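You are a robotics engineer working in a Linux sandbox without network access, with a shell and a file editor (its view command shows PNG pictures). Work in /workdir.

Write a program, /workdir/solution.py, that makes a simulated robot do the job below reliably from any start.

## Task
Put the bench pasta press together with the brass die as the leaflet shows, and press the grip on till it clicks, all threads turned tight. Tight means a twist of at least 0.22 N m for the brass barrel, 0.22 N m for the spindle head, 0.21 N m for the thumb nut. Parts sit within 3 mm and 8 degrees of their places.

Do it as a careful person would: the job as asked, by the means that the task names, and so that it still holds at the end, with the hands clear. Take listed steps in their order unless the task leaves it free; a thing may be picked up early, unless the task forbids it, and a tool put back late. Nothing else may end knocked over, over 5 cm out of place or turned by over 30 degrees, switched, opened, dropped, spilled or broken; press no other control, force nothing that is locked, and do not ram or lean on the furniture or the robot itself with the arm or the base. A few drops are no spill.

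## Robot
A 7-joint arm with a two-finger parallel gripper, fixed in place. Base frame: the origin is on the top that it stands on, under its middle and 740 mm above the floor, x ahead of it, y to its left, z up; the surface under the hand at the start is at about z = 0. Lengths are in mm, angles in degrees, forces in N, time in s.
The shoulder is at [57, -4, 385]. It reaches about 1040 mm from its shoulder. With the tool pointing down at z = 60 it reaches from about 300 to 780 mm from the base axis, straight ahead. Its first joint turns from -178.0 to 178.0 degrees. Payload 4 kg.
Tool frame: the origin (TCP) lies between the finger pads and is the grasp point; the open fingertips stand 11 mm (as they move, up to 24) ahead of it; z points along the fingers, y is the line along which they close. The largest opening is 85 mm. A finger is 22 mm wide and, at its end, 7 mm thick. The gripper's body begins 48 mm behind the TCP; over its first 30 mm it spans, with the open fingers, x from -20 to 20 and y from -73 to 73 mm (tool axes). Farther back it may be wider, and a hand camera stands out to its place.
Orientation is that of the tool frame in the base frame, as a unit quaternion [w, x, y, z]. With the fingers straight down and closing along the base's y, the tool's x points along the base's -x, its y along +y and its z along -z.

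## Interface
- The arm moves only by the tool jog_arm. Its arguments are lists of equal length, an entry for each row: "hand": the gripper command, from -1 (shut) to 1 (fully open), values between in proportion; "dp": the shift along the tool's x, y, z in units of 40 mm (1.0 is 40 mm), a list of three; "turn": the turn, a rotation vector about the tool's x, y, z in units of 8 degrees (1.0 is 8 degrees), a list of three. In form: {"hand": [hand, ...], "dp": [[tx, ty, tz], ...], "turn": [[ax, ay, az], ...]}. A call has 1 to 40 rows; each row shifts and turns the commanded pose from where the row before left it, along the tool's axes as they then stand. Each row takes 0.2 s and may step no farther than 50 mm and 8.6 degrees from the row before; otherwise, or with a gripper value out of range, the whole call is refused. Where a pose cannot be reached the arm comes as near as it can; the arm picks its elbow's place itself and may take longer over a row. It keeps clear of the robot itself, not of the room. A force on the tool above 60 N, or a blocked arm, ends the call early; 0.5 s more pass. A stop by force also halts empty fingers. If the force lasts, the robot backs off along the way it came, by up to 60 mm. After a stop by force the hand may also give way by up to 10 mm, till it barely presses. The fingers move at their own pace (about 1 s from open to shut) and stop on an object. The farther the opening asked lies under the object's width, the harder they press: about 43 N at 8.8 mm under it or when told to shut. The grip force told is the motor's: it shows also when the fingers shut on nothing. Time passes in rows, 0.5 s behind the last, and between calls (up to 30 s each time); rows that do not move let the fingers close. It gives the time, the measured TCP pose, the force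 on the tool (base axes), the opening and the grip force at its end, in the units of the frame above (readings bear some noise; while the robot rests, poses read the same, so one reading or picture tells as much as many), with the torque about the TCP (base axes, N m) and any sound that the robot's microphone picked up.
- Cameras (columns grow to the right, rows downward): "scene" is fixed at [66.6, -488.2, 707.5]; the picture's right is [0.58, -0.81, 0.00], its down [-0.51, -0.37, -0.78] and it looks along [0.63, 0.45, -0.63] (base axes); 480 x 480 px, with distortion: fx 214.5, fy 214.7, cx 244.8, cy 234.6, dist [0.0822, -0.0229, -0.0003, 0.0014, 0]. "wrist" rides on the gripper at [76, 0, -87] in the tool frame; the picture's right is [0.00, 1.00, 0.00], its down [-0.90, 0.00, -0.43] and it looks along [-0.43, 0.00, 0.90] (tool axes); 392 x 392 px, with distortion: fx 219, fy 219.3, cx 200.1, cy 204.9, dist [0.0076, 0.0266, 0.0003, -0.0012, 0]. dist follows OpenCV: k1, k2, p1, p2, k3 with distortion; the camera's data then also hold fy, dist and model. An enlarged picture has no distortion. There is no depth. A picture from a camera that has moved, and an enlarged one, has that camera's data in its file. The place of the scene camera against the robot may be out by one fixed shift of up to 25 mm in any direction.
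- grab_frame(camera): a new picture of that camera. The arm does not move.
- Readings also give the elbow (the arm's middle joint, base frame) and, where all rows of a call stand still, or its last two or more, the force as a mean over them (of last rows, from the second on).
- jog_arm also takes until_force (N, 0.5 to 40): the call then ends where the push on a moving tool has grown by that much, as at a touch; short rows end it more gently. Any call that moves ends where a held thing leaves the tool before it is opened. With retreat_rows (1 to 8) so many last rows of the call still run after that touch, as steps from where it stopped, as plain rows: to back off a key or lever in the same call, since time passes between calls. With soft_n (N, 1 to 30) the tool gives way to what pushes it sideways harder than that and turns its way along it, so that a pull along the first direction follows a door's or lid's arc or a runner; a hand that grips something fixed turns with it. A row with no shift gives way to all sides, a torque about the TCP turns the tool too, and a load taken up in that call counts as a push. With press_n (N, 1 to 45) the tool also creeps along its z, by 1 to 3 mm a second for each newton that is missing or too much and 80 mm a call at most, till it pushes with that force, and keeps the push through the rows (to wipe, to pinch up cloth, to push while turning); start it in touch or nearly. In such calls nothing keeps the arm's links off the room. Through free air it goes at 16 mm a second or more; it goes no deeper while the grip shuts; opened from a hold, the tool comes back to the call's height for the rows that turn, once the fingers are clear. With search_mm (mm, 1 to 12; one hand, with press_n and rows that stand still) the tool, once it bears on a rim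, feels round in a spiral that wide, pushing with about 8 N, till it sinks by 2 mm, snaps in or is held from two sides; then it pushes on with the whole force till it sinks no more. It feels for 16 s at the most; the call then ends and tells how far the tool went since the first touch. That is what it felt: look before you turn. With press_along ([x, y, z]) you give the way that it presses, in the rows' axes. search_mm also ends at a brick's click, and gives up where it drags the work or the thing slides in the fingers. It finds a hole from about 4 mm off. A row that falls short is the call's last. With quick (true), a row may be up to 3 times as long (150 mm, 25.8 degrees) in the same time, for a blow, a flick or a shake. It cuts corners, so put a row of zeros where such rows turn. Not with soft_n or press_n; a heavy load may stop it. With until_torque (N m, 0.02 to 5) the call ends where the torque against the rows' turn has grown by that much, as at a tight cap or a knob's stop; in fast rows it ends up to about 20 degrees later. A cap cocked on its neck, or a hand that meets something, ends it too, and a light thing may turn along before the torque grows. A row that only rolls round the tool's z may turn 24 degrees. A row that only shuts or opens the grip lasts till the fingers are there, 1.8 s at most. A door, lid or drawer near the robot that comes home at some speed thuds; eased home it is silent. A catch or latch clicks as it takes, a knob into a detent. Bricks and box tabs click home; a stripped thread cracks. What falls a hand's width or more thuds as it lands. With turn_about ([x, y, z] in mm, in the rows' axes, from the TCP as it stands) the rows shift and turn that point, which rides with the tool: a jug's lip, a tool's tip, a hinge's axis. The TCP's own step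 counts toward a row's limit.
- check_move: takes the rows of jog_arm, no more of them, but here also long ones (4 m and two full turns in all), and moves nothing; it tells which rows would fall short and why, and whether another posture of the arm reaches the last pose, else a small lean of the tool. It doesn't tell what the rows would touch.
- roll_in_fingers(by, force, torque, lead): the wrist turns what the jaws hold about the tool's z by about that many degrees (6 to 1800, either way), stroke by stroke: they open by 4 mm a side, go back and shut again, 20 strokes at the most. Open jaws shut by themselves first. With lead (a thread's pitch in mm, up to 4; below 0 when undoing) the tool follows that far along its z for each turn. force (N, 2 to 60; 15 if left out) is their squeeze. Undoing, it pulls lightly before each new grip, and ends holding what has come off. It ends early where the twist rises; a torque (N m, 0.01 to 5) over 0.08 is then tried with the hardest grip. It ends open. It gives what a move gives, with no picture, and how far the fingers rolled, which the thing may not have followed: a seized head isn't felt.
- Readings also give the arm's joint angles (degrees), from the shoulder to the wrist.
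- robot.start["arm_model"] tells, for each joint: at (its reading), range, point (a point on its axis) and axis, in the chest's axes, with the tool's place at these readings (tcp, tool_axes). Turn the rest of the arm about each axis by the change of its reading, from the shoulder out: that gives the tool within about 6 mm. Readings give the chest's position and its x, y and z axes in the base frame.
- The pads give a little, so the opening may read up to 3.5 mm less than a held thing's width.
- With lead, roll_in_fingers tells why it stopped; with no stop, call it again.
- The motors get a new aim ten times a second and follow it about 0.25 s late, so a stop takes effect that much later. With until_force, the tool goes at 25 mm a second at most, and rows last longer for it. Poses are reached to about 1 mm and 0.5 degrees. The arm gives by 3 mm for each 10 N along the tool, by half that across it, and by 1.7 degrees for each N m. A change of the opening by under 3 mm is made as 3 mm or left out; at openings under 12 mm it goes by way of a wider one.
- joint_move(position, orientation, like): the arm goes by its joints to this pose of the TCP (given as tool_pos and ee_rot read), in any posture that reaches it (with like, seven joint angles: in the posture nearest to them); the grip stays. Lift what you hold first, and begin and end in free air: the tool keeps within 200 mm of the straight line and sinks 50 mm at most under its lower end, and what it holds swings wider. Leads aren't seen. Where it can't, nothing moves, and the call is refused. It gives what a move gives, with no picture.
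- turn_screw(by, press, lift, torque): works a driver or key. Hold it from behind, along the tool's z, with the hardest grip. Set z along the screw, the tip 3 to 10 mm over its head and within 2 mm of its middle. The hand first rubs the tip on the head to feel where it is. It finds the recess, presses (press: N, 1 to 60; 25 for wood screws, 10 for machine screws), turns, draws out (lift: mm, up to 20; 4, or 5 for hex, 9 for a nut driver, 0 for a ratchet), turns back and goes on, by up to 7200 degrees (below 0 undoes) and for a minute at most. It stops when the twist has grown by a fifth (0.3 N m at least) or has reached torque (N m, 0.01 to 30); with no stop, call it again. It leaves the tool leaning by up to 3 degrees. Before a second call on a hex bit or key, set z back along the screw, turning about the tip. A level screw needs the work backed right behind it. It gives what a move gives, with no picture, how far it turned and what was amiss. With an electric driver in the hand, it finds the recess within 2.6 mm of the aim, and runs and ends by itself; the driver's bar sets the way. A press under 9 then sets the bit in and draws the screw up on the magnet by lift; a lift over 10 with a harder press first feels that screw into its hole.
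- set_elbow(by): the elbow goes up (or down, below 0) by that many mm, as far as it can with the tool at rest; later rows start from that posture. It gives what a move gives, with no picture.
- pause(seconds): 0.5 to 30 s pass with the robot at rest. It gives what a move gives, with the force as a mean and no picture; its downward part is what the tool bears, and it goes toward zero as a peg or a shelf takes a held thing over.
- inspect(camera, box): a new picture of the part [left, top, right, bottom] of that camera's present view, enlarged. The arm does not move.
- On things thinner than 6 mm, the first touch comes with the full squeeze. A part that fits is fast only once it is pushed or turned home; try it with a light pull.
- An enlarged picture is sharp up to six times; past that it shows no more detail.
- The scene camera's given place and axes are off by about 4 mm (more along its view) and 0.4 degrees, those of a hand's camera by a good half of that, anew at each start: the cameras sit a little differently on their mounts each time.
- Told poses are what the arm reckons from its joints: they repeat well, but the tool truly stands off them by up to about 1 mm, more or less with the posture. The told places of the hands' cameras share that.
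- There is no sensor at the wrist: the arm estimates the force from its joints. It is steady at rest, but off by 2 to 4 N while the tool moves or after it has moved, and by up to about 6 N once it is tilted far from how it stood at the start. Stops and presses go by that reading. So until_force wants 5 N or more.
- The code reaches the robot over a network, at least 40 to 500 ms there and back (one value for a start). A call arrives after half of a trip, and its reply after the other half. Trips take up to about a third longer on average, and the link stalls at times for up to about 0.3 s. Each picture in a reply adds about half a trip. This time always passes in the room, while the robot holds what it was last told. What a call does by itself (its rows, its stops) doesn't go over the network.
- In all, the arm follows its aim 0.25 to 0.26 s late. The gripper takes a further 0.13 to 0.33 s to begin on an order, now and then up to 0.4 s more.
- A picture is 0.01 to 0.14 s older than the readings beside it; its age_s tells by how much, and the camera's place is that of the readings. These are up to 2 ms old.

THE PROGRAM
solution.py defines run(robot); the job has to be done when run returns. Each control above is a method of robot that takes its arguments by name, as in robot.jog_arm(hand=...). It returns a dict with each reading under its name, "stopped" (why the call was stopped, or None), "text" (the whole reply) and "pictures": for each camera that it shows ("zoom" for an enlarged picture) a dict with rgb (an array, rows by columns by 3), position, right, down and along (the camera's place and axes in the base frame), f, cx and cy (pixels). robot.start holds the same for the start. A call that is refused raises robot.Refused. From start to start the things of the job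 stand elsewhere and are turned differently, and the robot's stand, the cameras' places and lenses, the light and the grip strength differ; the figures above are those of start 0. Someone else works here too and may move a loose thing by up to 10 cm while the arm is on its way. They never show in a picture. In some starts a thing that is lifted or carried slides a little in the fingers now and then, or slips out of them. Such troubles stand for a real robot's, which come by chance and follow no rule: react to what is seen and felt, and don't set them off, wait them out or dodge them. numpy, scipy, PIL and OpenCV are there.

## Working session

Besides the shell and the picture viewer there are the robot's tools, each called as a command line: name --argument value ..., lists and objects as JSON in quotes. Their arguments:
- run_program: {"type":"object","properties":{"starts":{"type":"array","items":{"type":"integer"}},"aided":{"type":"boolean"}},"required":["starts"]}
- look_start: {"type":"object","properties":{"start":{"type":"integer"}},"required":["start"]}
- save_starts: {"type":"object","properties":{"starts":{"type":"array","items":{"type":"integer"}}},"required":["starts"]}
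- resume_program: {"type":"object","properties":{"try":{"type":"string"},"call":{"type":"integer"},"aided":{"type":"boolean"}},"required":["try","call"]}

Start 0 reads:
t: 0.0
tool_pos: [529.5, -4.9, 355.5]
ee_rot: [0.0, 0.0, 1.0, 0.0]
wrist_force: [0.0, 0.0, 0.0]
torque: [0.0, 0.0, 0.0]
opening: 85.1
grip_force: 0.1
joint angles: [-36.5, 38.5, -64.4, 83.5, 34.8, 79.7, 150.9]
elbow: [260.8, -160.1, 718.0]
chest position: [0.1, 0.1, 384.8]
chest axes: [[1.0, 0.0002, 0.0], [-0.0002, 1.0, 0.0], [0.0, 0.0, 1.0]]
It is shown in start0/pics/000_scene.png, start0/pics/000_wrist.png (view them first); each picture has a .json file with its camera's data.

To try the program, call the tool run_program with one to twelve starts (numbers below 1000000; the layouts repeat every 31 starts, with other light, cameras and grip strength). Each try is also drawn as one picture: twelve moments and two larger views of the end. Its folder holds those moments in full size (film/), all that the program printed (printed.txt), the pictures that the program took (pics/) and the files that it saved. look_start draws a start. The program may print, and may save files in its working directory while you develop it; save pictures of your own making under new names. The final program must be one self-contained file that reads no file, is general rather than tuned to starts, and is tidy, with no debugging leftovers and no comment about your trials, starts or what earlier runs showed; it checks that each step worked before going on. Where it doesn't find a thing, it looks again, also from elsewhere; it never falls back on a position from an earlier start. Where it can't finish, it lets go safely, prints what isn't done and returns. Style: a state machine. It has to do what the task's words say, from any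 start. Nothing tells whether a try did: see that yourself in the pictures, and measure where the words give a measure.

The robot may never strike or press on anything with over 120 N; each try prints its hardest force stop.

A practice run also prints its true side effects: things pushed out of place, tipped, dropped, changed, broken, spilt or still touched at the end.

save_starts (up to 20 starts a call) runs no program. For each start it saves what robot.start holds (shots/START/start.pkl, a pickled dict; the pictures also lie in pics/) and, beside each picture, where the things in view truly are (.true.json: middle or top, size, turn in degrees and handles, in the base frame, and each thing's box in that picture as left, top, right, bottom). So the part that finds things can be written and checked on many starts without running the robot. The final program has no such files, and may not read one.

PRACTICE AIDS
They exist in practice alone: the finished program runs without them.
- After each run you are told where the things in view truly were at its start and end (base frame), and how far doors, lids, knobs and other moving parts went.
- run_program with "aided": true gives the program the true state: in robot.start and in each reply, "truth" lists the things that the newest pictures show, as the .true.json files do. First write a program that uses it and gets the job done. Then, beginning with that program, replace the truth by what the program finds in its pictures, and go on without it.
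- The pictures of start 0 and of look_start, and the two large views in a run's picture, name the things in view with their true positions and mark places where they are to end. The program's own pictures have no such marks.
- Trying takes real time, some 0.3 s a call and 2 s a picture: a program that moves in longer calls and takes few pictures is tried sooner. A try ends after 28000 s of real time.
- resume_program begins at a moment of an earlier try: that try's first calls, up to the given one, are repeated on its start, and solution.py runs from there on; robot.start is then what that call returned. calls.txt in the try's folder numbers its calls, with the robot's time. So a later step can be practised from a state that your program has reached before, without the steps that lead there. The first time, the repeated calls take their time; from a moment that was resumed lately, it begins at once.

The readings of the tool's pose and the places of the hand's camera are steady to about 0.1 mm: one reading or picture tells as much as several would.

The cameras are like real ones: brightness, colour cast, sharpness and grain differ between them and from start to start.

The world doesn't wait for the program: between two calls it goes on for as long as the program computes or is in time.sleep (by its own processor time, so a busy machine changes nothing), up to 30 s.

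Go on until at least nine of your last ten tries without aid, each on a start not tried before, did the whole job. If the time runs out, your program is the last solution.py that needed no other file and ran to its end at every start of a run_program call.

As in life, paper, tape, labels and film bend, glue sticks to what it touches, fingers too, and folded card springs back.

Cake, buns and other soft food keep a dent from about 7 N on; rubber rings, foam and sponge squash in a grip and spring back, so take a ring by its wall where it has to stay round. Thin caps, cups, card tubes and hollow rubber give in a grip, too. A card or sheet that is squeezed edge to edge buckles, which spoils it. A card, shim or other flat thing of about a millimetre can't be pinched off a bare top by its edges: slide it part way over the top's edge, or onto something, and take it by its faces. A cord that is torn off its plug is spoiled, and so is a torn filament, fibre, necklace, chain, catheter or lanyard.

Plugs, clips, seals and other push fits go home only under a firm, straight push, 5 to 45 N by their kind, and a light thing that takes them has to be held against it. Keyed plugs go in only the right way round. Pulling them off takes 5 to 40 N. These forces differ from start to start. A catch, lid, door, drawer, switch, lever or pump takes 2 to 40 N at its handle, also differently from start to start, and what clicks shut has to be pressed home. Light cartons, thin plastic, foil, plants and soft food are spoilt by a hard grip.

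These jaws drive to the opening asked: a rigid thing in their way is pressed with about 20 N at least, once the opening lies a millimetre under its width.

```bash
cd /workdir; ls -laR . | head -50; cat start0/pics/*.json; nproc; free -g; python3 -c "import cv2, scipy, numpy; print(cv2.__version__, scipy.__version__, numpy.__version__)"
```

```text
.:
total 16
drwxr-xr-x  4 agent agent 4096 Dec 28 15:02 .
drwxr-xr-x 22 root  root  4096 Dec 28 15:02 ..
drwxr-xr-x  2 agent agent 4096 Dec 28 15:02 pics
drwxr-xr-x  3 agent agent 4096 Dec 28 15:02 start0

./pics:
total 8
drwxr-xr-x 2 agent agent 4096 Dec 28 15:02 .
drwxr-xr-x 4 agent agent 4096 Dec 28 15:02 ..

./start0:
total 12
drwxr-xr-x 3 agent agent 4096 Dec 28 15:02 .
drwxr-xr-x 4 agent agent 4096 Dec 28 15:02 ..
drwxr-xr-x 2 agent agent 4096 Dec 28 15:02 pics

./start0/pics:
total 504
drwxr-xr-x 2 agent agent   4096 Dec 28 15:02 .
drwxr-xr-x 3 agent agent   4096 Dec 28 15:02 ..
-rw-r--r-- 1 agent agent    274 Jan  1  1970 000_scene.json
-rw-r--r-- 1 agent agent 291820 Jan  1  1970 000_scene.png
-rw-r--r-- 1 agent agent    270 Jan  1  1970 000_wrist.json
-rw-r--r-- 1 agent agent 203895 Jan  1  1970 000_wrist.png
{"position": [66.6, -488.2, 707.5], "right": [0.5806, -0.8142, 0.0], "down": [-0.5133, -0.3661, -0.7762], "along": [0.6319, 0.4507, -0.6305], "f": 214.5, "cx": 244.8, "cy": 234.6, "fy": 214.7, "dist": [0.0822, -0.0229, -0.0003, 0.0014, 0], "model": "radial", "age_s": 0.048}{"position": [454.0, -4.6, 442.4], "right": [-0.0006, 1.0, -0.0015], "down": [0.9027, 0.0011, 0.4303], "along": [0.4303, -0.001, -0.9027], "f": 219.0, "cx": 200.1, "cy": 204.9, "fy": 219.3, "dist": [0.0076, 0.0266, 0.0003, -0.0012, 0], "model": "radial", "age_s": 0.032}2
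               total        used        free      shared  buff/cache   available
Mem:               3           0           3           0           0           3
Swap:              0           0           0
4.12.0 1.16.1 2.3.5
```

View /workdir/start0/pics/000_scene.png

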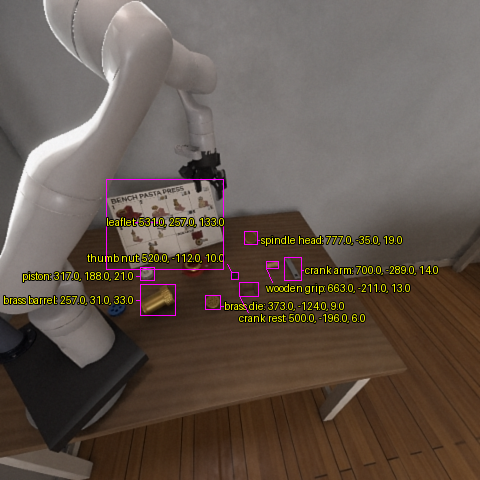

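View /workdir/start0/pics/000_wrist.png

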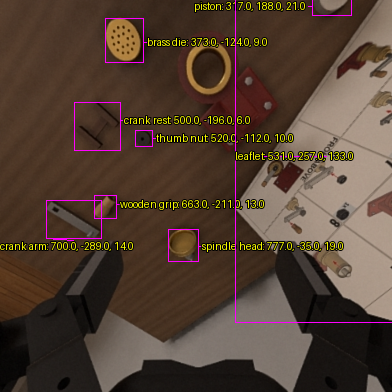

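save_starts --starts '[0,1,2,3,4,5,6,7,8,9,10,11,12,13,14,15,16,17,18,19]'

```text
shots/0: start.pkl, pics/000_scene.true.json, pics/000_wrist.true.json
shots/1: start.pkl, pics/000_scene.true.json, pics/000_wrist.true.json
shots/2: start.pkl, pics/000_scene.true.json, pics/000_wrist.true.json
shots/3: start.pkl, pics/000_scene.true.json, pics/000_wrist.true.json
shots/4: start.pkl, pics/000_scene.true.json, pics/000_wrist.true.json
shots/5: start.pkl, pics/000_scene.true.json, pics/000_wrist.true.json
shots/6: start.pkl, pics/000_scene.true.json, pics/000_wrist.true.json
shots/7: start.pkl, pics/000_scene.true.json, pics/000_wrist.true.json
shots/8: start.pkl, pics/000_scene.true.json, pics/000_wrist.true.json
shots/9: start.pkl, pics/000_scene.true.json, pics/000_wrist.true.json
shots/10: start.pkl, pics/000_scene.true.json, pics/000_wrist.true.json
shots/11: start.pkl, pics/000_scene.true.json, pics/000_wrist.true.json
shots/12: start.pkl, pics/000_scene.true.json, pics/000_wrist.true.json
shots/13: start.pkl, pics/000_scene.true.json, pics/000_wrist.true.json
shots/14: start.pkl, pics/000_scene.true.json, pics/000_wrist.true.json
shots/15: start.pkl, pics/000_scene.true.json, pics/000_wrist.true.json
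shots/16: start.pkl, pics/000_scene.true.json, pics/000_wrist.true.json
shots/17: start.pkl, pics/000_scene.true.json, pics/000_wrist.true.json
shots/18: start.pkl, pics/000_scene.true.json, pics/000_wrist.true.json
shots/19: start.pkl, pics/000_scene.true.json, pics/000_wrist.true.json
```

save_starts --starts '[20,21,22,23,24,25,26,27,28,29,30]'

```text
shots/20: start.pkl, pics/000_scene.true.json, pics/000_wrist.true.json
shots/21: start.pkl, pics/000_scene.true.json, pics/000_wrist.true.json
shots/22: start.pkl, pics/000_scene.true.json, pics/000_wrist.true.json
shots/23: start.pkl, pics/000_scene.true.json, pics/000_wrist.true.json
shots/24: start.pkl, pics/000_scene.true.json, pics/000_wrist.true.json
shots/25: start.pkl, pics/000_scene.true.json, pics/000_wrist.true.json
shots/26: start.pkl, pics/000_scene.true.json, pics/000_wrist.true.json
shots/27: start.pkl, pics/000_scene.true.json, pics/000_wrist.true.json
shots/28: start.pkl, pics/000_scene.true.json, pics/000_wrist.true.json
shots/29: start.pkl, pics/000_scene.true.json, pics/000_wrist.true.json
shots/30: start.pkl, pics/000_scene.true.json, pics/000_wrist.true.json
```

look_start --start 1

```text
t: 0.0
tool_pos: [248.6, 431.2, 373.3]
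ee_rot: [0.0, 0.0, 1.0, 0.0]
wrist_force: [0.0, 0.0, 0.0]
torque: [0.0, 0.0, 0.0]
opening: 85.2
grip_force: 0.0
joint angles: [62.6, 23.8, -5.5, 82.4, 2.3, 73.9, 111.7]
elbow: [143.1, 147.8, 769.9]
chest position: [-0.0, 0.1, 384.9]
chest axes: [[1.0, -0.0002, 0.0], [0.0002, 1.0, 0.0], [0.0, 0.0, 1.0]]
pictures: runs/003_start1/pics/000_scene.png, runs/003_start1/pics/000_wrist.png
```

```bash
cd /workdir; ls -R shots/0; cat shots/0/pics/000_scene.true.json; echo; cat shots/0/pics/000_wrist.true.json; python3 -c "
import pickle
s=pickle.load(open('shots/0/start.pkl','rb'))
for k,v in s.items():
    if k!='pictures': print(k,v)
    else:
        for c,p in v.items(): print(c,{a:(b if a!='rgb' else b.shape) for a,b in p.items()})
"; pip list 2>/dev/null; which gcc g++ cc clang
```

```text
shots/0:
pics
start.pkl

shots/0/pics:
000_scene.json
000_scene.png
000_scene.true.json
000_wrist.json
000_wrist.png
000_wrist.true.json
{"time_s": 0.0, "things": [{"name": "brass die", "centre": [373.0, -124.0, 9.0], "size": [53.0, 53.0, 18.0], "yaw": -12.0, "tilt": 0, "foot_top_z": [0.0, 18.0], "box": [205, 295, 220, 309]}, {"name": "piston", "centre": [317.0, 188.0, 21.0], "size": [47.0, 47.0, 42.0], "yaw": -28.0, "tilt": 0, "foot_top_z": [0.0, 42.0], "box": [140, 267, 154, 280]}, {"name": "crank arm", "centre": [700.0, -289.0, 14.0], "size": [116.0, 24.0, 28.0], "yaw": 49.0, "tilt": 0, "foot_top_z": [0.0, 28.0], "box": [284, 257, 301, 280]}, {"name": "brass barrel", "centre": [257.0, 31.0, 33.0], "size": [72.0, 72.0, 96.0], "yaw": 158.0, "tilt": 97, "foot_top_z": [-9.0, 75.0], "box": [140, 284, 175, 315]}, {"name": "spindle head", "centre": [777.0, -35.0, 19.0], "size": [65.0, 65.0, 92.0], "yaw": 13.0, "tilt": 111, "foot_top_z": [-28.0, 66.0], "box": [244, 231, 257, 244]}, {"name":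 "thumb nut", "centre": [520.0, -112.0, 10.0], "size": [28.0, 28.0, 19.0], "yaw": 83.0, "tilt": 0, "foot_top_z": [0.0, 19.0], "box": [231, 272, 238, 279]}, {"name": "wooden grip", "centre": [663.0, -211.0, 13.0], "size": [27.0, 27.0, 52.0], "yaw": 138.0, "tilt": 86, "foot_top_z": [-2.0, 28.0], "box": [266, 261, 278, 268]}, {"name": "leaflet", "centre": [531.0, 257.0, 133.0], "size": [420.0, 193.0, 265.0], "yaw": -29.0, "tilt": 0, "foot_top_z": [0.0, 265.0], "box": [106, 179, 223, 269]}, {"name": "crank rest", "centre": [500.0, -196.0, 6.0], "size": [68.0, 48.0, 12.0], "yaw": -45.0, "tilt": 0, "foot_top_z": [0.0, 12.0], "box": [239, 282, 258, 296]}]}
{"time_s": 0.0, "things": [{"name": "brass die", "centre": [373.0, -124.0, 9.0], "size": [53.0, 53.0, 18.0], "yaw": -12.0, "tilt": 0, "foot_top_z": [0.0, 18.0], "box": [105, 18, 143, 62]}, {"name": "piston", "centre": [317.0, 188.0, 21.0], "size": [47.0, 47.0, 42.0], "yaw": -28.0, "tilt": 0, "foot_top_z": [0.0, 42.0], "box": [312, -6, 351, 15]}, {"name": "crank arm", "centre": [700.0, -289.0, 14.0], "size": [116.0, 24.0, 28.0], "yaw": 49.0, "tilt": 0, "foot_top_z": [0.0, 28.0], "box": [46, 200, 101, 238]}, {"name": "brass barrel", "centre": [257.0, 31.0, 33.0], "size": [72.0, 72.0, 96.0], "yaw": 158.0, "tilt": 97, "foot_top_z": [-9.0, 75.0]}, {"name": "spindle head", "centre": [777.0, -35.0, 19.0], "size": [65.0, 65.0, 92.0], "yaw": 13.0, "tilt": 111, "foot_top_z": [-28.0, 66.0], "box": [168, 229, 198, 261]}, {"name": "thumb nut", "centre": [520.0, -112.0, 10.0], "size": [28.0, 28.0, 19.0], "yaw": 83.0, "tilt": 0, "foot_top_z": [0.0, 19.0], "box": [135, 130, 152, 146]}, {"name": "wooden grip", "centre": [663.0, -211.0, 13.0], "size": [27.0, 27.0, 52.0], "yaw": 138.0, "tilt": 86, "foot_top_z": [-2.0, 28.0], "box": [94, 195, 116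, 218]}, {"name": "leaflet", "centre": [531.0, 257.0, 133.0], "size": [420.0, 193.0, 265.0], "yaw": -29.0, "tilt": 0, "foot_top_z": [0.0, 265.0], "box": [235, -12, 417, 322]}, {"name": "crank rest", "centre": [500.0, -196.0, 6.0], "size": [68.0, 48.0, 12.0], "yaw": -45.0, "tilt": 0, "foot_top_z": [0.0, 12.0], "box": [74, 102, 120, 150]}]}stopped None
text t: 0.0
tool_pos: [529.5, -4.9, 355.5]
ee_rot: [0.0, 0.0, 1.0, 0.0]
wrist_force: [0.0, 0.0, 0.0]
torque: [0.0, 0.0, 0.0]
opening: 85.1
grip_force: 0.1
joint angles: [-36.5, 38.5, -64.4, 83.5, 34.8, 79.7, 150.9]
elbow: [260.8, -160.1, 718.0]
chest position: [0.1, 0.1, 384.8]
chest axes: [[1.0, 0.0002, 0.0], [-0.0002, 1.0, 0.0], [0.0, 0.0, 1.0]]
t 0.0
tool_pos [529.5, -4.9, 355.5]
ee_rot [0.0, 0.0, 1.0, 0.0]
wrist_force [0.0, 0.0, 0.0]
torque [0.0, 0.0, 0.0]
opening 85.1
grip_force 0.1
joint angles [-36.5, 38.5, -64.4, 83.5, 34.8, 79.7, 150.9]
elbow [260.8, -160.1, 718.0]
chest position [0.1, 0.1, 384.8]
chest axes [[1.0, 0.0002, 0.0], [-0.0002, 1.0, 0.0], [0.0, 0.0, 1.0]]
scene {'position': array([  66.6, -488.2,  707.5]), 'right': array([ 0.5806, -0.8142,  0.    ]), 'down': array([-0.5133, -0.3661, -0.7762]), 'along': array([ 0.6319,  0.4507, -0.6305]), 'f': 214.5, 'cx': 244.8, 'cy': 234.6, 'fy': 214.7, 'dist': array([ 0.0822, -0.0229, -0.0003,  0.0014,  0.    ]), 'model': 'radial', 'age_s': 0.048, 'rgb': (480, 480, 3)}
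wrist {'position': array([454. ,  -4.6, 442.4]), 'right': array([-6.0e-04,  1.0e+00, -1.5e-03]), 'down': array([0.9027, 0.0011, 0.4303]), 'along': array([ 0.4303, -0.001 , -0.9027]), 'f': 219.0, 'cx': 200.1, 'cy': 204.9, 'fy': 219.3, 'dist': array([ 0.0076,  0.0266,  0.0003, -0.0012,  0.    ]), 'model': 'radial', 'age_s': 0.032, 'rgb': (392, 392, 3)}
arm_model {'at': [-36.51, 38.47, -64.39, 83.53, 34.78, 79.7, 150.9], 'range': [[-175.0, 175.0], [-126.0, 126.0], [-175.0, 175.0], [2.0, 145.0], [-175.0, 175.0], [-117.0, 117.0], [-175.0, 175.0]], 'point': [[60.0, 0.0, -128.3], [56.8, -4.3, 0.0], [158.2, -87.3, 164.7], [261.4, -160.3, 333.0], [438.6, -55.7, 299.3], [529.6, -4.8, 280.4], [529.5, -4.7, 112.9]], 'axis': [[0.0, 0.0, 1.0], [0.5949, 0.8038, 0.0], [-0.5, 0.3701, -0.7829], [-0.3103, 0.7675, 0.561], [-0.8597, -0.4784, 0.1789], [-0.4863, 0.8738, -0.0003], [0.0, 0.0004, 1.0]], 'slides': [False, False, False, False, False, False, False], 'tcp': [529.5, -4.8, -29.1], 'tool_axes': [[-1.0, 0.0, 0.0], [0.0, 1.0, -0.0004], [0.0, -0.0004, -1.0]]}which: no gcc in (/usr/local/sbin:/usr/local/bin:/usr/sbin:/usr/bin:/sbin:/bin)
which: no g++ in (/usr/local/sbin:/usr/local/bin:/usr/sbin:/usr/bin:/sbin:/bin)
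which: no cc in (/usr/local/sbin:/usr/local/bin:/usr/sbin:/usr/bin:/sbin:/bin)
which: no clang in (/usr/local/sbin:/usr/local/bin:/usr/sbin:/usr/bin:/sbin:/bin)
```

View /workdir/runs/003_start1/pics/000_scene.png

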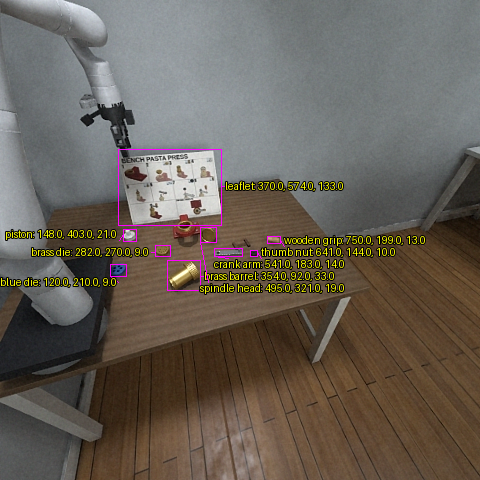

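View /workdir/runs/003_start1/pics/000_wrist.png

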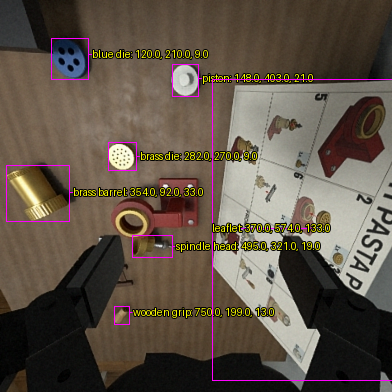

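```bash
cd /workdir; python3 -c "
import pickle,json
for i in range(31):
    s=pickle.load(open(f'shots/{i}/start.pkl','rb'))
    print('---',i,s['tool_pos'],s['ee_rot'],s['joint angles'],s['scene']['position'],s['scene']['along'],s['scene']['f'],s['wrist']['f'])
    T={}
    for c in ('scene','wrist'):
        for t in json.load(open(f'shots/{i}/pics/000_{c}.true.json'))['things']: T[t['name']]=t
    for n in sorted(T):
        t=T[n]; print('   ',n,t['centre'],t['size'],t['yaw'],t['tilt'],{k:v for k,v in t.items() if k not in ('name','centre','size','yaw','tilt','box','foot_top_z')} or '')
" > layouts.txt; head -72 layouts.txt; python3 -c "
import pkgutil
print([m.name for m in pkgutil.iter_modules() if 'site-packages' in str(m.module_finder) or 'dist-packages' in str(m.module_finder)])"
```

```text
['OpenGL', 'PIL', 'absl', 'etils', 'fsspec', 'glfw', 'importlib_resources', 'mujoco', 'numpy', 'scipy', 'typing_extensions', 'zipp']Traceback (most recent call last):
  File "<string>", line 5, in <module>
    print('---',i,s['tool_pos'],s['ee_rot'],s['joint angles'],s['scene']['position'],s['scene']['along'],s['scene']['f'],s['wrist']['f'])
                                                              ~^^^^^^^^^
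KeyError: 'scene'
```

```bash
cd /workdir; mkdir -p tmp; python3 -c "
import pickle,numpy as np,cv2
ims=[]
for i in range(12):
    s=pickle.load(open(f'shots/{i}/start.pkl','rb'))
    im=s['scene']['rgb'].copy(); cv2.putText(im,str(i),(5,25),0,1,(255,255,0),2); ims.append(im)
M=np.vstack([np.hstack(ims[r*4:r*4+4]) for r in range(3)])
cv2.imwrite('tmp/m.png',M[...,::-1])
"
```

```text
Traceback (most recent call last):
  File "<string>", line 6, in <module>
    im=s['scene']['rgb'].copy(); cv2.putText(im,str(i),(5,25),0,1,(255,255,0),2); ims.append(im)
       ~^^^^^^^^^
KeyError: 'scene'
```

View /workdir/tmp/m.png

```text
The path /workdir/tmp/m.png does not exist. Please provide a valid path.
```

```bash
cd /workdir; python3 -c "
import pickle,json
for i in range(31):
    s=pickle.load(open(f'shots/{i}/start.pkl','rb')); P=s['pictures']
    print('---',i,s['tool_pos'],s['ee_rot'],s['joint angles'],P['scene']['position'],P['scene']['along'],P['scene']['f'],P['wrist']['f'])
    T={}
    for c in ('scene','wrist'):
        for t in json.load(open(f'shots/{i}/pics/000_{c}.true.json'))['things']: T[t['name']]=t
    for n in sorted(T):
        t=T[n]; print('   ',n,t['centre'],t['size'],t['yaw'],t['tilt'],{k:v for k,v in t.items() if k not in ('name','centre','size','yaw','tilt','box','foot_top_z')} or '')
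" > layouts.txt; head -48 layouts.txt; grep -- --- layouts.txt | cut -c1-170
mkdir -p tmp; python3 -c "
import pickle,numpy as np,cv2
ims=[]
for i in range(12):
    s=pickle.load(open(f'shots/{i}/start.pkl','rb'))
    im=s['pictures']['scene']['rgb'].copy(); cv2.putText(im,str(i),(5,25),0,1,(255,255,0),2); ims.append(im)
M=np.vstack([np.hstack(ims[r*4:r*4+4]) for r in range(3)])
cv2.imwrite('tmp/m.png',M[...,::-1])
"
```

```text
--- 0 [529.5, -4.9, 355.5] [0.0, 0.0, 1.0, 0.0] [-36.5, 38.5, -64.4, 83.5, 34.8, 79.7, 150.9] [  66.6 -488.2  707.5] [ 0.6319  0.4507 -0.6305] 214.5 219.0
    brass barrel [257.0, 31.0, 33.0] [72.0, 72.0, 96.0] 158.0 97 
    brass die [373.0, -124.0, 9.0] [53.0, 53.0, 18.0] -12.0 0 
    crank arm [700.0, -289.0, 14.0] [116.0, 24.0, 28.0] 49.0 0 
    crank rest [500.0, -196.0, 6.0] [68.0, 48.0, 12.0] -45.0 0 
    leaflet [531.0, 257.0, 133.0] [420.0, 193.0, 265.0] -29.0 0 
    piston [317.0, 188.0, 21.0] [47.0, 47.0, 42.0] -28.0 0 
    spindle head [777.0, -35.0, 19.0] [65.0, 65.0, 92.0] 13.0 111 
    thumb nut [520.0, -112.0, 10.0] [28.0, 28.0, 19.0] 83.0 0 
    wooden grip [663.0, -211.0, 13.0] [27.0, 27.0, 52.0] 138.0 86 
--- 1 [248.6, 431.2, 373.3] [0.0, 0.0, 1.0, 0.0] [62.6, 23.8, -5.5, 82.4, 2.3, 73.9, 111.7] [ 405.4 -481.   706.7] [ 0.2075  0.7218 -0.6603] 233.1 219.0
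    blue die [120.0, 210.0, 9.0] [53.0, 53.0, 18.0] 0.0 0 
    brass barrel [354.0, 92.0, 33.0] [72.0, 72.0, 96.0] -157.0 97 
    brass die [282.0, 270.0, 9.0] [53.0, 53.0, 18.0] -134.0 0 
    crank arm [541.0, 183.0, 14.0] [116.0, 24.0, 28.0] -12.0 0 
    leaflet [370.0, 574.0, 133.0] [420.0, 193.0, 265.0] -4.0 0 
    piston [148.0, 403.0, 21.0] [47.0, 47.0, 42.0] -80.0 0 
    spindle head [495.0, 321.0, 19.0] [65.0, 65.0, 92.0] 27.0 111 
    thumb nut [641.0, 144.0, 10.0] [28.0, 28.0, 19.0] -93.0 0 
    wooden grip [750.0, 199.0, 13.0] [27.0, 27.0, 52.0] 145.0 86 
--- 2 [344.4, 296.7, 286.6] [-0.001, 0.0, 1.0, 0.0] [39.8, 21.9, -8.4, 103.3, 3.7, 55.1, 130.3] [397.4 486.5 541.7] [-0.0984 -0.5141 -0.8521] 199.0 219.0
    blue die [120.0, 160.0, 9.0] [53.0, 53.0, 18.0] 0.0 0 
    brass barrel [510.0, 308.0, 33.0] [72.0, 72.0, 96.0] 147.0 97 
    brass die [250.0, 256.0, 9.0] [53.0, 53.0, 18.0] 158.0 0 
    crank arm [643.0, 146.0, 26.0] [116.0, 24.0, 28.0] 145.0 0 
    crank rest [633.0, 166.0, 6.0] [68.0, 48.0, 12.0] -31.0 0 
    leaflet [336.0, 533.0, 133.0] [420.0, 193.0, 265.0] 7.0 0 
    piston [87.0, 347.0, 21.0] [47.0, 47.0, 42.0] 13.0 0 
    spindle head [477.0, 105.0, 19.0] [65.0, 65.0, 92.0] -86.0 111 
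    thumb nut [674.0, 281.0, 10.0] [28.0, 28.0, 19.0] 123.0 0 
    wooden grip [613.0, 420.0, 13.0] [27.0, 27.0, 52.0] 147.0 86 
--- 3 [412.4, 270.4, 318.4] [0.0, 0.0, 1.0, 0.0] [24.6, 24.4, -18.4, 93.7, 8.4, 63.2, 134.8] [225.9 486.1 702.6] [ 0.2238 -0.5302 -0.8178] 185.9 219.0
    blue die [170.0, 160.0, 9.0] [53.0, 53.0, 18.0] 0.0 0 
    brass barrel [470.0, 208.0, 33.0] [72.0, 72.0, 96.0] 127.0 97 
    brass die [287.0, 303.0, 9.0] [53.0, 53.0, 18.0] -22.0 0 
    crank arm [759.0, 103.0, 14.0] [116.0, 24.0, 28.0] -63.0 0 
    crank rest [642.0, 165.0, 6.0] [68.0, 48.0, 12.0] 0.0 0 
    leaflet [356.0, 560.0, 133.0] [420.0, 193.0, 265.0] 2.0 0 
    piston [120.0, 325.0, 21.0] [47.0, 47.0, 42.0] -11.0 0 
    spindle head [555.0, 392.0, 19.0] [65.0, 65.0, 92.0] 122.0 111 
    thumb nut [609.0, 319.0, 10.0] [28.0, 28.0, 19.0] -60.0 0 
    wooden grip [681.0, 292.0, 13.0] [27.0, 27.0, 52.0] -46.0 86 
--- 4 [514.9, -32.3, 320.3] [0.0, -0.001, 1.0, 0.0] [-44.4, 45.7, -75.3, 90.2, 44.8, 79.4, 144.8] [  67.5 -485.5  711. ] [ 0.6693  0.5533 -0.4958] 214.9 219.0
    blue die [233.0, 64.0, 9.0] [53.0, 53.0, 18.0] -45.0 0 
    brass barrel [253.0, 171.0, 33.0] [72.0, 72.0, 96.0] 142.0 97 
    brass die [471.0, -283.0, 9.0] [53.0, 53.0, 18.0] -79.0 0 
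    crank arm [574.0, 52.0, 14.0] [116.0, 24.0, 28.0] 140.0 0 
    crank rest [571.0, -266.0, 6.0] [68.0, 48.0, 12.0] -45.0 0 
--- 0 [529.5, -4.9, 355.5] [0.0, 0.0, 1.0, 0.0] [-36.5, 38.5, -64.4, 83.5, 34.8, 79.7, 150.9] [  66.6 -488.2  707.5] [ 0.6319  0.4507 -0.6305] 214.5 219.0
--- 1 [248.6, 431.2, 373.3] [0.0, 0.0, 1.0, 0.0] [62.6, 23.8, -5.5, 82.4, 2.3, 73.9, 111.7] [ 405.4 -481.   706.7] [ 0.2075  0.7218 -0.6603] 233.1 219.0
--- 2 [344.4, 296.7, 286.6] [-0.001, 0.0, 1.0, 0.0] [39.8, 21.9, -8.4, 103.3, 3.7, 55.1, 130.3] [397.4 486.5 541.7] [-0.0984 -0.5141 -0.8521] 199.0 219.0
--- 3 [412.4, 270.4, 318.4] [0.0, 0.0, 1.0, 0.0] [24.6, 24.4, -18.4, 93.7, 8.4, 63.2, 134.8] [225.9 486.1 702.6] [ 0.2238 -0.5302 -0.8178] 185.9 219.0
--- 4 [514.9, -32.3, 320.3] [0.0, -0.001, 1.0, 0.0] [-44.4, 45.7, -75.3, 90.2, 44.8, 79.4, 144.8] [  67.5 -485.5  711. ] [ 0.6693  0.5533 -0.4958] 214.9 219.0
--- 5 [254.9, 453.3, 358.9] [0.0, 0.0, 1.0, 0.001] [69.6, 27.1, 4.7, 79.8, -2.2, 73.2, 115.3] [ 405.6 -477.2  712.3] [ 0.2128  0.8703 -0.4442] 202.3 219.0
--- 6 [254.8, 480.1, 307.3] [0.0, 0.0, 1.0, 0.0] [70.8, 32.7, 5.1, 80.1, -3.0, 67.3, 114.7] [ 398.5 -479.7  707.4] [-0.0564  0.7712 -0.6341] 211.1 219.0
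--- 7 [390.8, 325.1, 297.8] [0.0, 0.0, 1.0, 0.0] [38.4, 27.2, -8.8, 92.2, 4.6, 61.0, 131.5] [  59.6 -481.6  707.9] [ 0.365   0.7009 -0.6128] 233.8 219.0
--- 8 [479.4, 255.2, 345.0] [0.0, 0.0, 1.0, 0.0] [13.7, 30.6, -28.7, 80.9, 14.8, 72.3, 136.5] [228.5 486.9 542.9] [ 0.3238 -0.5001 -0.8032] 184.1 219.0
--- 9 [369.2, 388.2, 340.4] [0.0, 0.0, 1.0, 0.0] [47.2, 28.7, -6.6, 81.0, 3.4, 70.5, 125.9] [ 408.9 -629.2  550.8] [ 0.3413  0.7924 -0.5055] 204.0 219.0
--- 10 [524.2, 141.4, 319.8] [0.0, 0.0, 1.0, -0.001] [-12.2, 37.1, -50.2, 84.5, 29.3, 72.1, 138.6] [224.7 488.7 700.8] [ 0.1811 -0.4309 -0.884 ] 232.4 219.0
--- 11 [436.4, -144.7, 389.6] [0.0, 0.001, 1.0, 0.0] [13.4, 16.8, 45.9, 94.3, -12.5, 74.2, -145.4] [  59.7 -635.9  704.2] [ 0.3707  0.5367 -0.758 ] 224.9 219.0
--- 12 [528.7, -179.5, 342.6] [0.0, 0.001, 1.0, 0.0] [3.8, 32.8, 42.2, 80.8, -22.1, 74.9, -140.5] [ 67.9 634.1 553.3] [ 0.6845 -0.6057 -0.4057] 227.9 219.0
--- 13 [536.4, 133.9, 289.7] [0.0, 0.001, 1.0, 0.0] [-10.9, 39.0, -45.7, 85.5, 29.1, 67.8, 140.4] [ 395.3 -477.6  551.1] [-0.1805  0.8511 -0.493 ] 190.1 219.0
--- 14 [-47.1, 457.3, 361.4] [0.0, 0.0, 1.0, 0.0] [97.6, 24.4, -8.2, 84.0, 3.5, 71.9, 73.9] [213.1 501.6 698.8] [-0.2633  0.0611 -0.9628] 224.0 219.0
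--- 15 [538.7, -71.7, 280.2] [0.0, -0.001, 1.0, 0.0] [21.5, 36.6, 49.4, 91.2, -29.7, 66.1, -145.3] [227.9 492.2 700.3] [ 0.3029 -0.2974 -0.9054] 184.7 219.0
--- 16 [498.2, -65.6, 357.2] [0.001, 0.0, 1.0, 0.0] [22.4, 24.5, 45.8, 91.3, -18.2, 71.9, -153.6] [232.8 487.4 544.9] [ 0.4886 -0.4776 -0.7302] 182.3 219.0
--- 17 [347.4, -331.8, 322.5] [0.0, 0.0, 1.0, 0.0] [-46.7, 22.1, 3.7, 94.9, -1.6, 63.1, -129.2] [ 229.2 -631.3  548.1] [ 0.3523  0.7135 -0.6056] 223.7 219.0
--- 18 [222.6, 402.8, 315.2] [0.0, 0.002, 1.0, 0.0] [62.4, 22.4, -7.6, 96.2, 3.3, 61.5, 108.9] [396.6 633.8 543.7] [-0.1295 -0.6192 -0.7744] 237.0 219.0
--- 19 [466.3, 323.3, 284.0] [0.001, 0.001, 1.0, 0.0] [31.7, 35.0, -11.3, 81.7, 7.2, 63.9, 135.7] [ 392.9 -629.   550.1] [-0.2698  0.802  -0.5329] 190.5 219.0
--- 20 [502.7, 51.6, 371.8] [0.0, 0.001, 1.0, 0.0] [-33.0, 35.9, -68.2, 86.2, 33.5, 80.5, 143.0] [ 404.1 -481.   546.5] [ 0.1549  0.7253 -0.6708] 194.7 219.0
--- 21 [543.2, -7.3, 348.1] [0.001, -0.001, 1.0, 0.0] [-31.6, 36.2, -53.5, 81.8, 29.2, 76.5, 156.6] [ 403.7 -482.   545.3] [ 0.141   0.6837 -0.716 ] 193.0 219.0
--- 22 [199.7, 414.1, 333.4] [0.0, 0.0, 1.0, 0.0] [66.7, 21.6, -6.2, 93.8, 2.5, 64.8, 106.4] [ 395.3 -479.1  709. ] [-0.1778  0.7985 -0.5751] 211.5 219.0
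--- 23 [505.0, 245.6, 327.3] [0.001, 0.0, 1.0, 0.0] [12.4, 33.5, -27.8, 79.4, 15.8, 70.9, 138.6] [  60.9 -631.3  549.3] [ 0.4168  0.7128 -0.5641] 228.6 219.0
--- 24 [438.5, 132.9, 293.6] [0.0, 0.0, 1.0, 0.0] [-13.6, 26.8, -46.3, 103.6, 22.4, 59.1, 138.6] [ 230.1 -486.1  704.2] [ 0.3876  0.528  -0.7557] 226.9 219.0
--- 25 [542.5, 39.0, 291.3] [0.001, 0.0, 1.0, 0.0] [-28.8, 43.2, -59.9, 87.6, 38.7, 71.7, 143.2] [  60.3 -629.7  551. ] [ 0.3912  0.7725 -0.5002] 191.1 219.0
--- 26 [542.2, -29.9, 357.2] [0.0, 0.0, 1.0, 0.001] [-41.6, 51.4, -84.4, 80.3, 50.9, 91.6, 142.7] [ 227.7 -475.8  557.5] [ 0.2962  0.9221 -0.249 ] 210.0 219.0
--- 27 [448.5, 101.3, 391.0] [0.002, 0.001, 1.0, -0.001] [-23.1, 21.3, -52.6, 92.1, 17.6, 75.2, 147.7] [403.8 486.1 702.2] [ 0.1472 -0.5303 -0.8349] 207.2 219.0
--- 28 [246.6, 387.9, 359.2] [0.0, 0.0, 1.0, 0.0] [61.7, 19.2, -3.4, 92.0, 1.2, 68.8, 114.7] [ 395.  -629.2  708.9] [-0.1916  0.794  -0.577 ] 185.2 219.0
--- 29 [541.5, 44.7, 289.8] [0.0, -0.001, 1.0, -0.001] [-27.8, 43.0, -59.2, 87.8, 38.3, 71.3, 142.9] [ 408.3 -484.4  544.6] [ 0.3163  0.5933 -0.7403] 198.2 219.0
--- 30 [243.5, 402.1, 367.0] [-0.001, 0.002, 1.0, 0.001] [62.5, 20.3, -3.8, 88.9, 1.3, 70.8, 113.3] [396.8 486.1 702. ] [-0.1206 -0.5294 -0.8398] 206.6 219.0
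```

View /workdir/tmp/m.png

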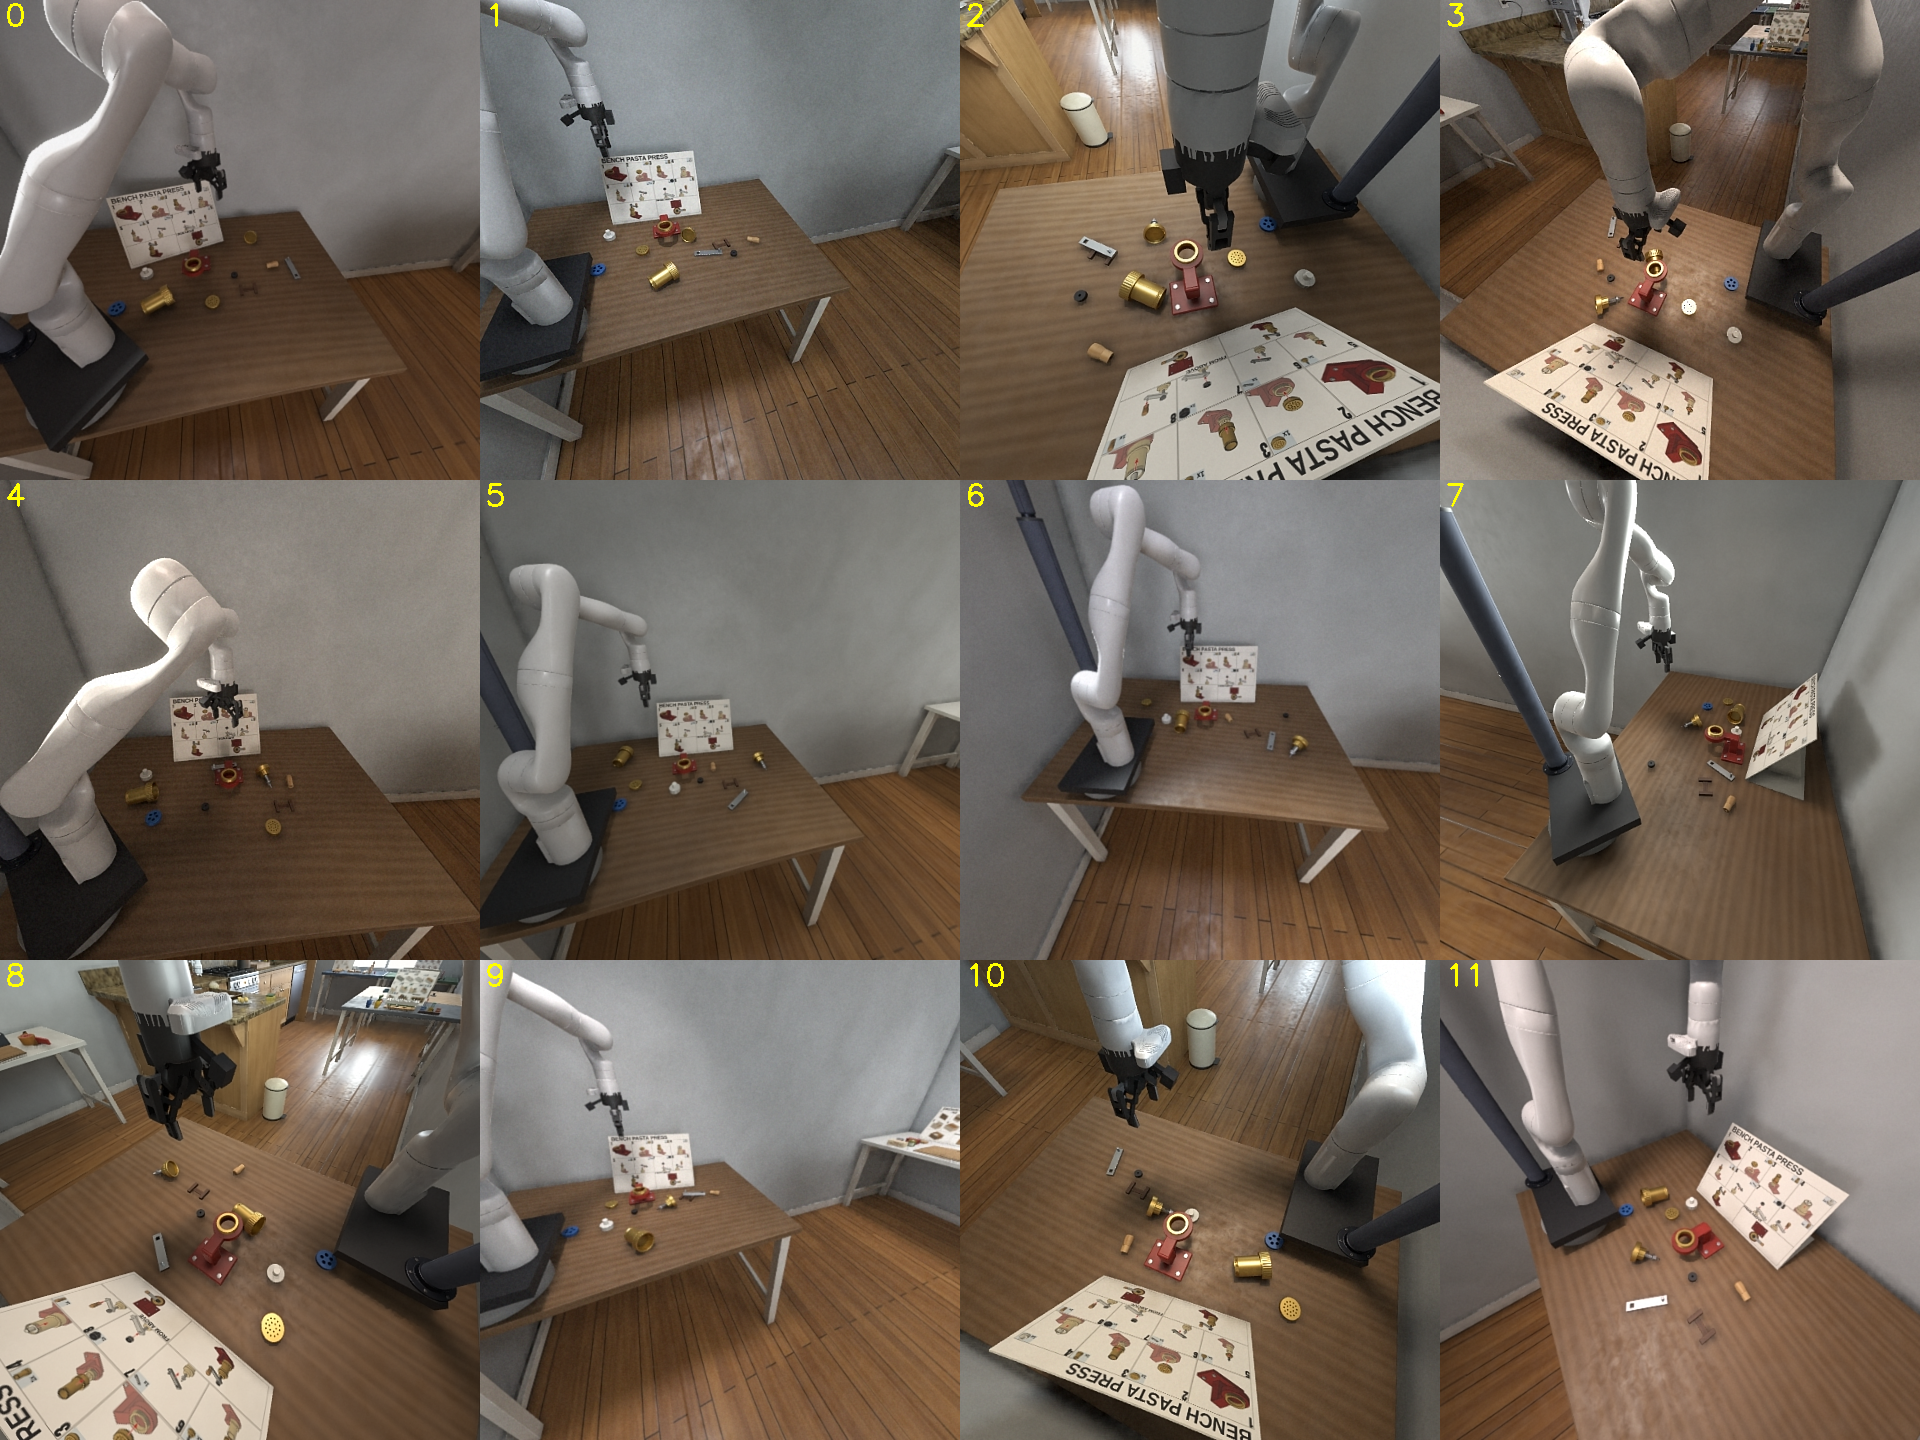

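```bash
cd /workdir; mkdir -p dev; cat > dev/base.py <<'EOF'
import numpy as np, cv2, math
from scipy.spatial.transform import Rotation as Rot

def q2R(q): return Rot.from_quat([q[1],q[2],q[3],q[0]]).as_matrix()
def R2q(R):
    x,y,z,w=Rot.from_matrix(R).as_quat(); return [float(w),float(x),float(y),float(z)]
def unit(v):
    v=np.asarray(v,float); return v/np.linalg.norm(v)
def frame(z,x):
    z=unit(z); x=np.asarray(x,float); x=unit(x-z*(x@z)); return np.column_stack([x,np.cross(z,x),z])
CAM_P=np.array([76.,0,-87.])
CAM_R=np.column_stack([[0,1,0],unit([-.9027,0,-.4303]),unit([-.4303,0,.9027])])
class Arm:
    def __init__(s,robot):
        s.r=robot; s.last=robot.start; s.hand=1.0; s.sync()
    def sync(s):
        s.p=np.array(s.last['tool_pos'],float); s.R=q2R(s.last['ee_rot'])
    def rows(s,p,R,step=45,ang=8):
        p=np.asarray(p,float); rv=Rot.from_matrix(s.R.T@R).as_rotvec()
        n=max(1,math.ceil(np.linalg.norm(p-s.p)/step),math.ceil(np.degrees(np.linalg.norm(rv))/ang))
        dp=[];tu=[];Rk=s.R.copy();d=(p-s.p)/n
        for k in range(n):
            dp.append((Rk.T@d/40).tolist()); tu.append((np.degrees(rv)/n/8).tolist()); Rk=Rk@Rot.from_rotvec(rv/n).as_matrix()
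        return dp,tu
    def move(s,p,R=None,step=45,ang=8,**kw):
        R=s.R if R is None else R
        dp,tu=s.rows(p,R,step,ang)
        for i in range(0,len(dp),40):
            s.last=s.r.jog_arm(hand=[s.hand]*len(dp[i:i+40]),dp=dp[i:i+40],turn=tu[i:i+40],**kw)
            if s.last['stopped']: break
        s.sync()
        print('move err',np.round(s.p-p,1),round(np.degrees(Rot.from_matrix(s.R.T@R).magnitude()),2),s.last['stopped'],s.last['joint angles'],s.last['wrist_force'])
        return s.last
    def cam_to(s,c,target,down):
        z=unit(np.asarray(target,float)-c); d=np.asarray(down,float); d=unit(d-z*(d@z))
        Rc=np.column_stack([np.cross(d,z),d,z]); R=Rc@CAM_R.T
        return s.move(np.asarray(c)-R@CAM_P,R)
EOF
cat dev/base.py > solution.py; cat >> solution.py <<'EOF'
def run(robot):
    print(robot.start.keys()); print(robot.start['truth'])
    r=robot.inspect(camera='scene',box=[115,140,225,230]); print(r['text']); print({k:(v if k!='rgb' else v.shape) for k,v in r['pictures']['zoom'].items()})
    a=Arm(robot)
    r=a.move([370,300,400]); print(r.keys(), r['pictures'].keys()); print(r['text'])
    a.move([370,300,400],frame([0,0,-1],[0,1,0]))
    a.cam_to([355,330,330],[370,574,133],[0,0,-1])
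    r=robot.grab_frame(camera='wrist'); print(r['text'])
    for box in ([50,80,200,210],[190,80,340,210],[50,190,200,320],[190,190,340,320]):
        r=robot.inspect(camera='wrist',box=box); print(r['text']); print({k:(v if k!='rgb' else v.shape) for k,v in r['pictures']['zoom'].items()})
EOF
```

```text
(no output)
```

run_program --starts '[1]' --aided true

```text
start 1: the program ran to its end; ended at 10 s after 9 calls; force stops 0; side effects: none; picture: runs/004_start1/film.png
truly, at the start (base frame, mm): brass die middle [282.0, 270.0, 9.0], turned -134.0 degrees; piston middle [148.0, 403.0, 21.0], turned -80.0 degrees; crank arm middle [541.0, 183.0, 14.0], turned -12.0 degrees; brass barrel middle [354.0, 92.0, 33.0], turned -157.0 degrees; spindle head middle [495.0, 321.0, 19.0], turned 27.0 degrees; thumb nut middle [641.0, 144.0, 10.0], turned -93.0 degrees; wooden grip middle [750.0, 199.0, 13.0], turned 145.0 degrees; leaflet middle [370.0, 574.0, 133.0], turned -4.0 degrees; blue die middle [120.0, 210.0, 9.0], turned 0.0 degrees
truly, at the end (base frame, mm): brass die middle [282.0, 270.0, 9.0], turned -134.0 degrees; piston middle [148.0, 403.0, 21.0], turned -80.0 degrees; crank arm middle [541.0, 183.0, 14.0], turned -12.0 degrees; brass barrel middle [354.0, 92.0, 33.0], turned -157.0 degrees; spindle head middle [495.0, 321.0, 19.0], turned 27.0 degrees; thumb nut middle [641.0, 144.0, 10.0], turned -93.0 degrees; wooden grip middle [750.0, 199.0, 13.0], turned 145.0 degrees; leaflet middle [370.0, 574.0, 133.0], turned -4.0 degrees; blue die middle [120.0, 210.0, 9.0], turned 0.0 degrees; crank rest middle [608.0, 217.0, 6.0], turned 8.0 degrees
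: 0, 'foot_top_z': [0.0, 18.0]}]
4.46 times; it has an f, cx and cy of its own
{'position': array([ 405.4, -481. ,  706.7]), 'right': array([ 0.9611, -0.2763,  0.    ]), 'down': array([-0.1824, -0.6346, -0.751 ]), 'along': array([ 0.2075,  0.7218, -0.6603]), 'f': 1039.7, 'cx': 567.3, 'cy': 457.9, 'age_s': 0.127, 'rgb': (480, 480, 3)}
move err [-0.1 -0.5 -0.2] 0.11 None [41.8, 17.5, -2.7, 86.7, 0.8, 75.8, 135.4] [0.0, 0.8, -0.7]
dict_keys(['stopped', 'text', 't', 'tool_pos', 'ee_rot', 'wrist_force', 'torque', 'opening', 'grip_force', 'joint angles', 'elbow', "joints allow a turn about the tool's z of", 'chest position', 'chest axes', 'truth', 'pictures']) dict_keys([])
t: 1.8
tool_pos: [369.9, 299.5, 399.8]
ee_rot: [0.0, 0.0, 1.0, 0.001]
wrist_force: [0.0, 0.8, -0.7]
torque: [-0.09, 0.07, -0.03]
opening: 85.2
grip_force: 0.0
joint angles: [41.8, 17.5, -2.7, 86.7, 0.8, 75.8, 135.4]
elbow: [157.9, 79.9, 786.1]
joints allow a turn about the tool's z of: [360.0, -40.0]
chest position: [-0.0, 0.1, 384.9]
chest axes: [[1.0, -0.0001, 0.0], [0.0001, 1.0, 0.0], [0.0, 0.0, 1.0]]
move err [ 0.1 -0.2  0. ] 0.18 None [53.6, 17.5, 13.3, 86.9, -3.9, 76.1, 50.1] [1.5, 1.4, -0.7]
move err [-0.   0.6 -0. ] 0.27 None [46.2, 63.0, 36.5, 134.4, -118.0, 109.9, 174.6] [-2.4, -1.3, -3.9]
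taken
2.64 times; it has an f, cx and cy of its own
{'position': array([354.7, 330.8, 329.5]), 'right': array([ 9.981e-01, -6.160e-02, -5.000e-04]), 'down': array([-0.0392, -0.6283, -0.777 ]), 'along': array([ 0.0476,  0.7755, -0.6295]), 'f': 578.8, 'cx': 391.9, 'cy': 353.2, 'age_s': 0.121, 'rgb': (392, 392, 3)}
2.63 times; it has an f, cx and cy of its own
{'position': array([354.8, 330.7, 329.5]), 'right': array([ 9.981e-01, -6.190e-02, -7.000e-04]), 'down': array([-0.0395, -0.628 , -0.7772]), 'along': array([ 0.0477,  0.7757, -0.6293]), 'f': 575.2, 'cx': 26.4, 'cy': 352.2, 'age_s': 0.112, 'rgb': (392, 392, 3)}
2.64 times; it has an f, cx and cy of its own
{'position': array([354.8, 330.7, 329.5]), 'right': array([ 0.9981, -0.062 , -0.001 ]), 'down': array([-0.0398, -0.6279, -0.7773]), 'along': array([ 0.0476,  0.7758, -0.6291]), 'f': 578.8, 'cx': 391.9, 'cy': 64.3, 'age_s': 0.112, 'rgb': (392, 392, 3)}
2.63 times; it has an f, cx and cy of its own
{'position': array([354.8, 330.7, 329.4]), 'right': array([ 0.9981, -0.062 , -0.0012]), 'down': array([-0.0399, -0.6278, -0.7774]), 'along': array([ 0.0475,  0.7759, -0.6291]), 'f': 575.2, 'cx': 26.4, 'cy': 65.2, 'age_s': 0.112, 'rgb': (392, 392, 3)}
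```

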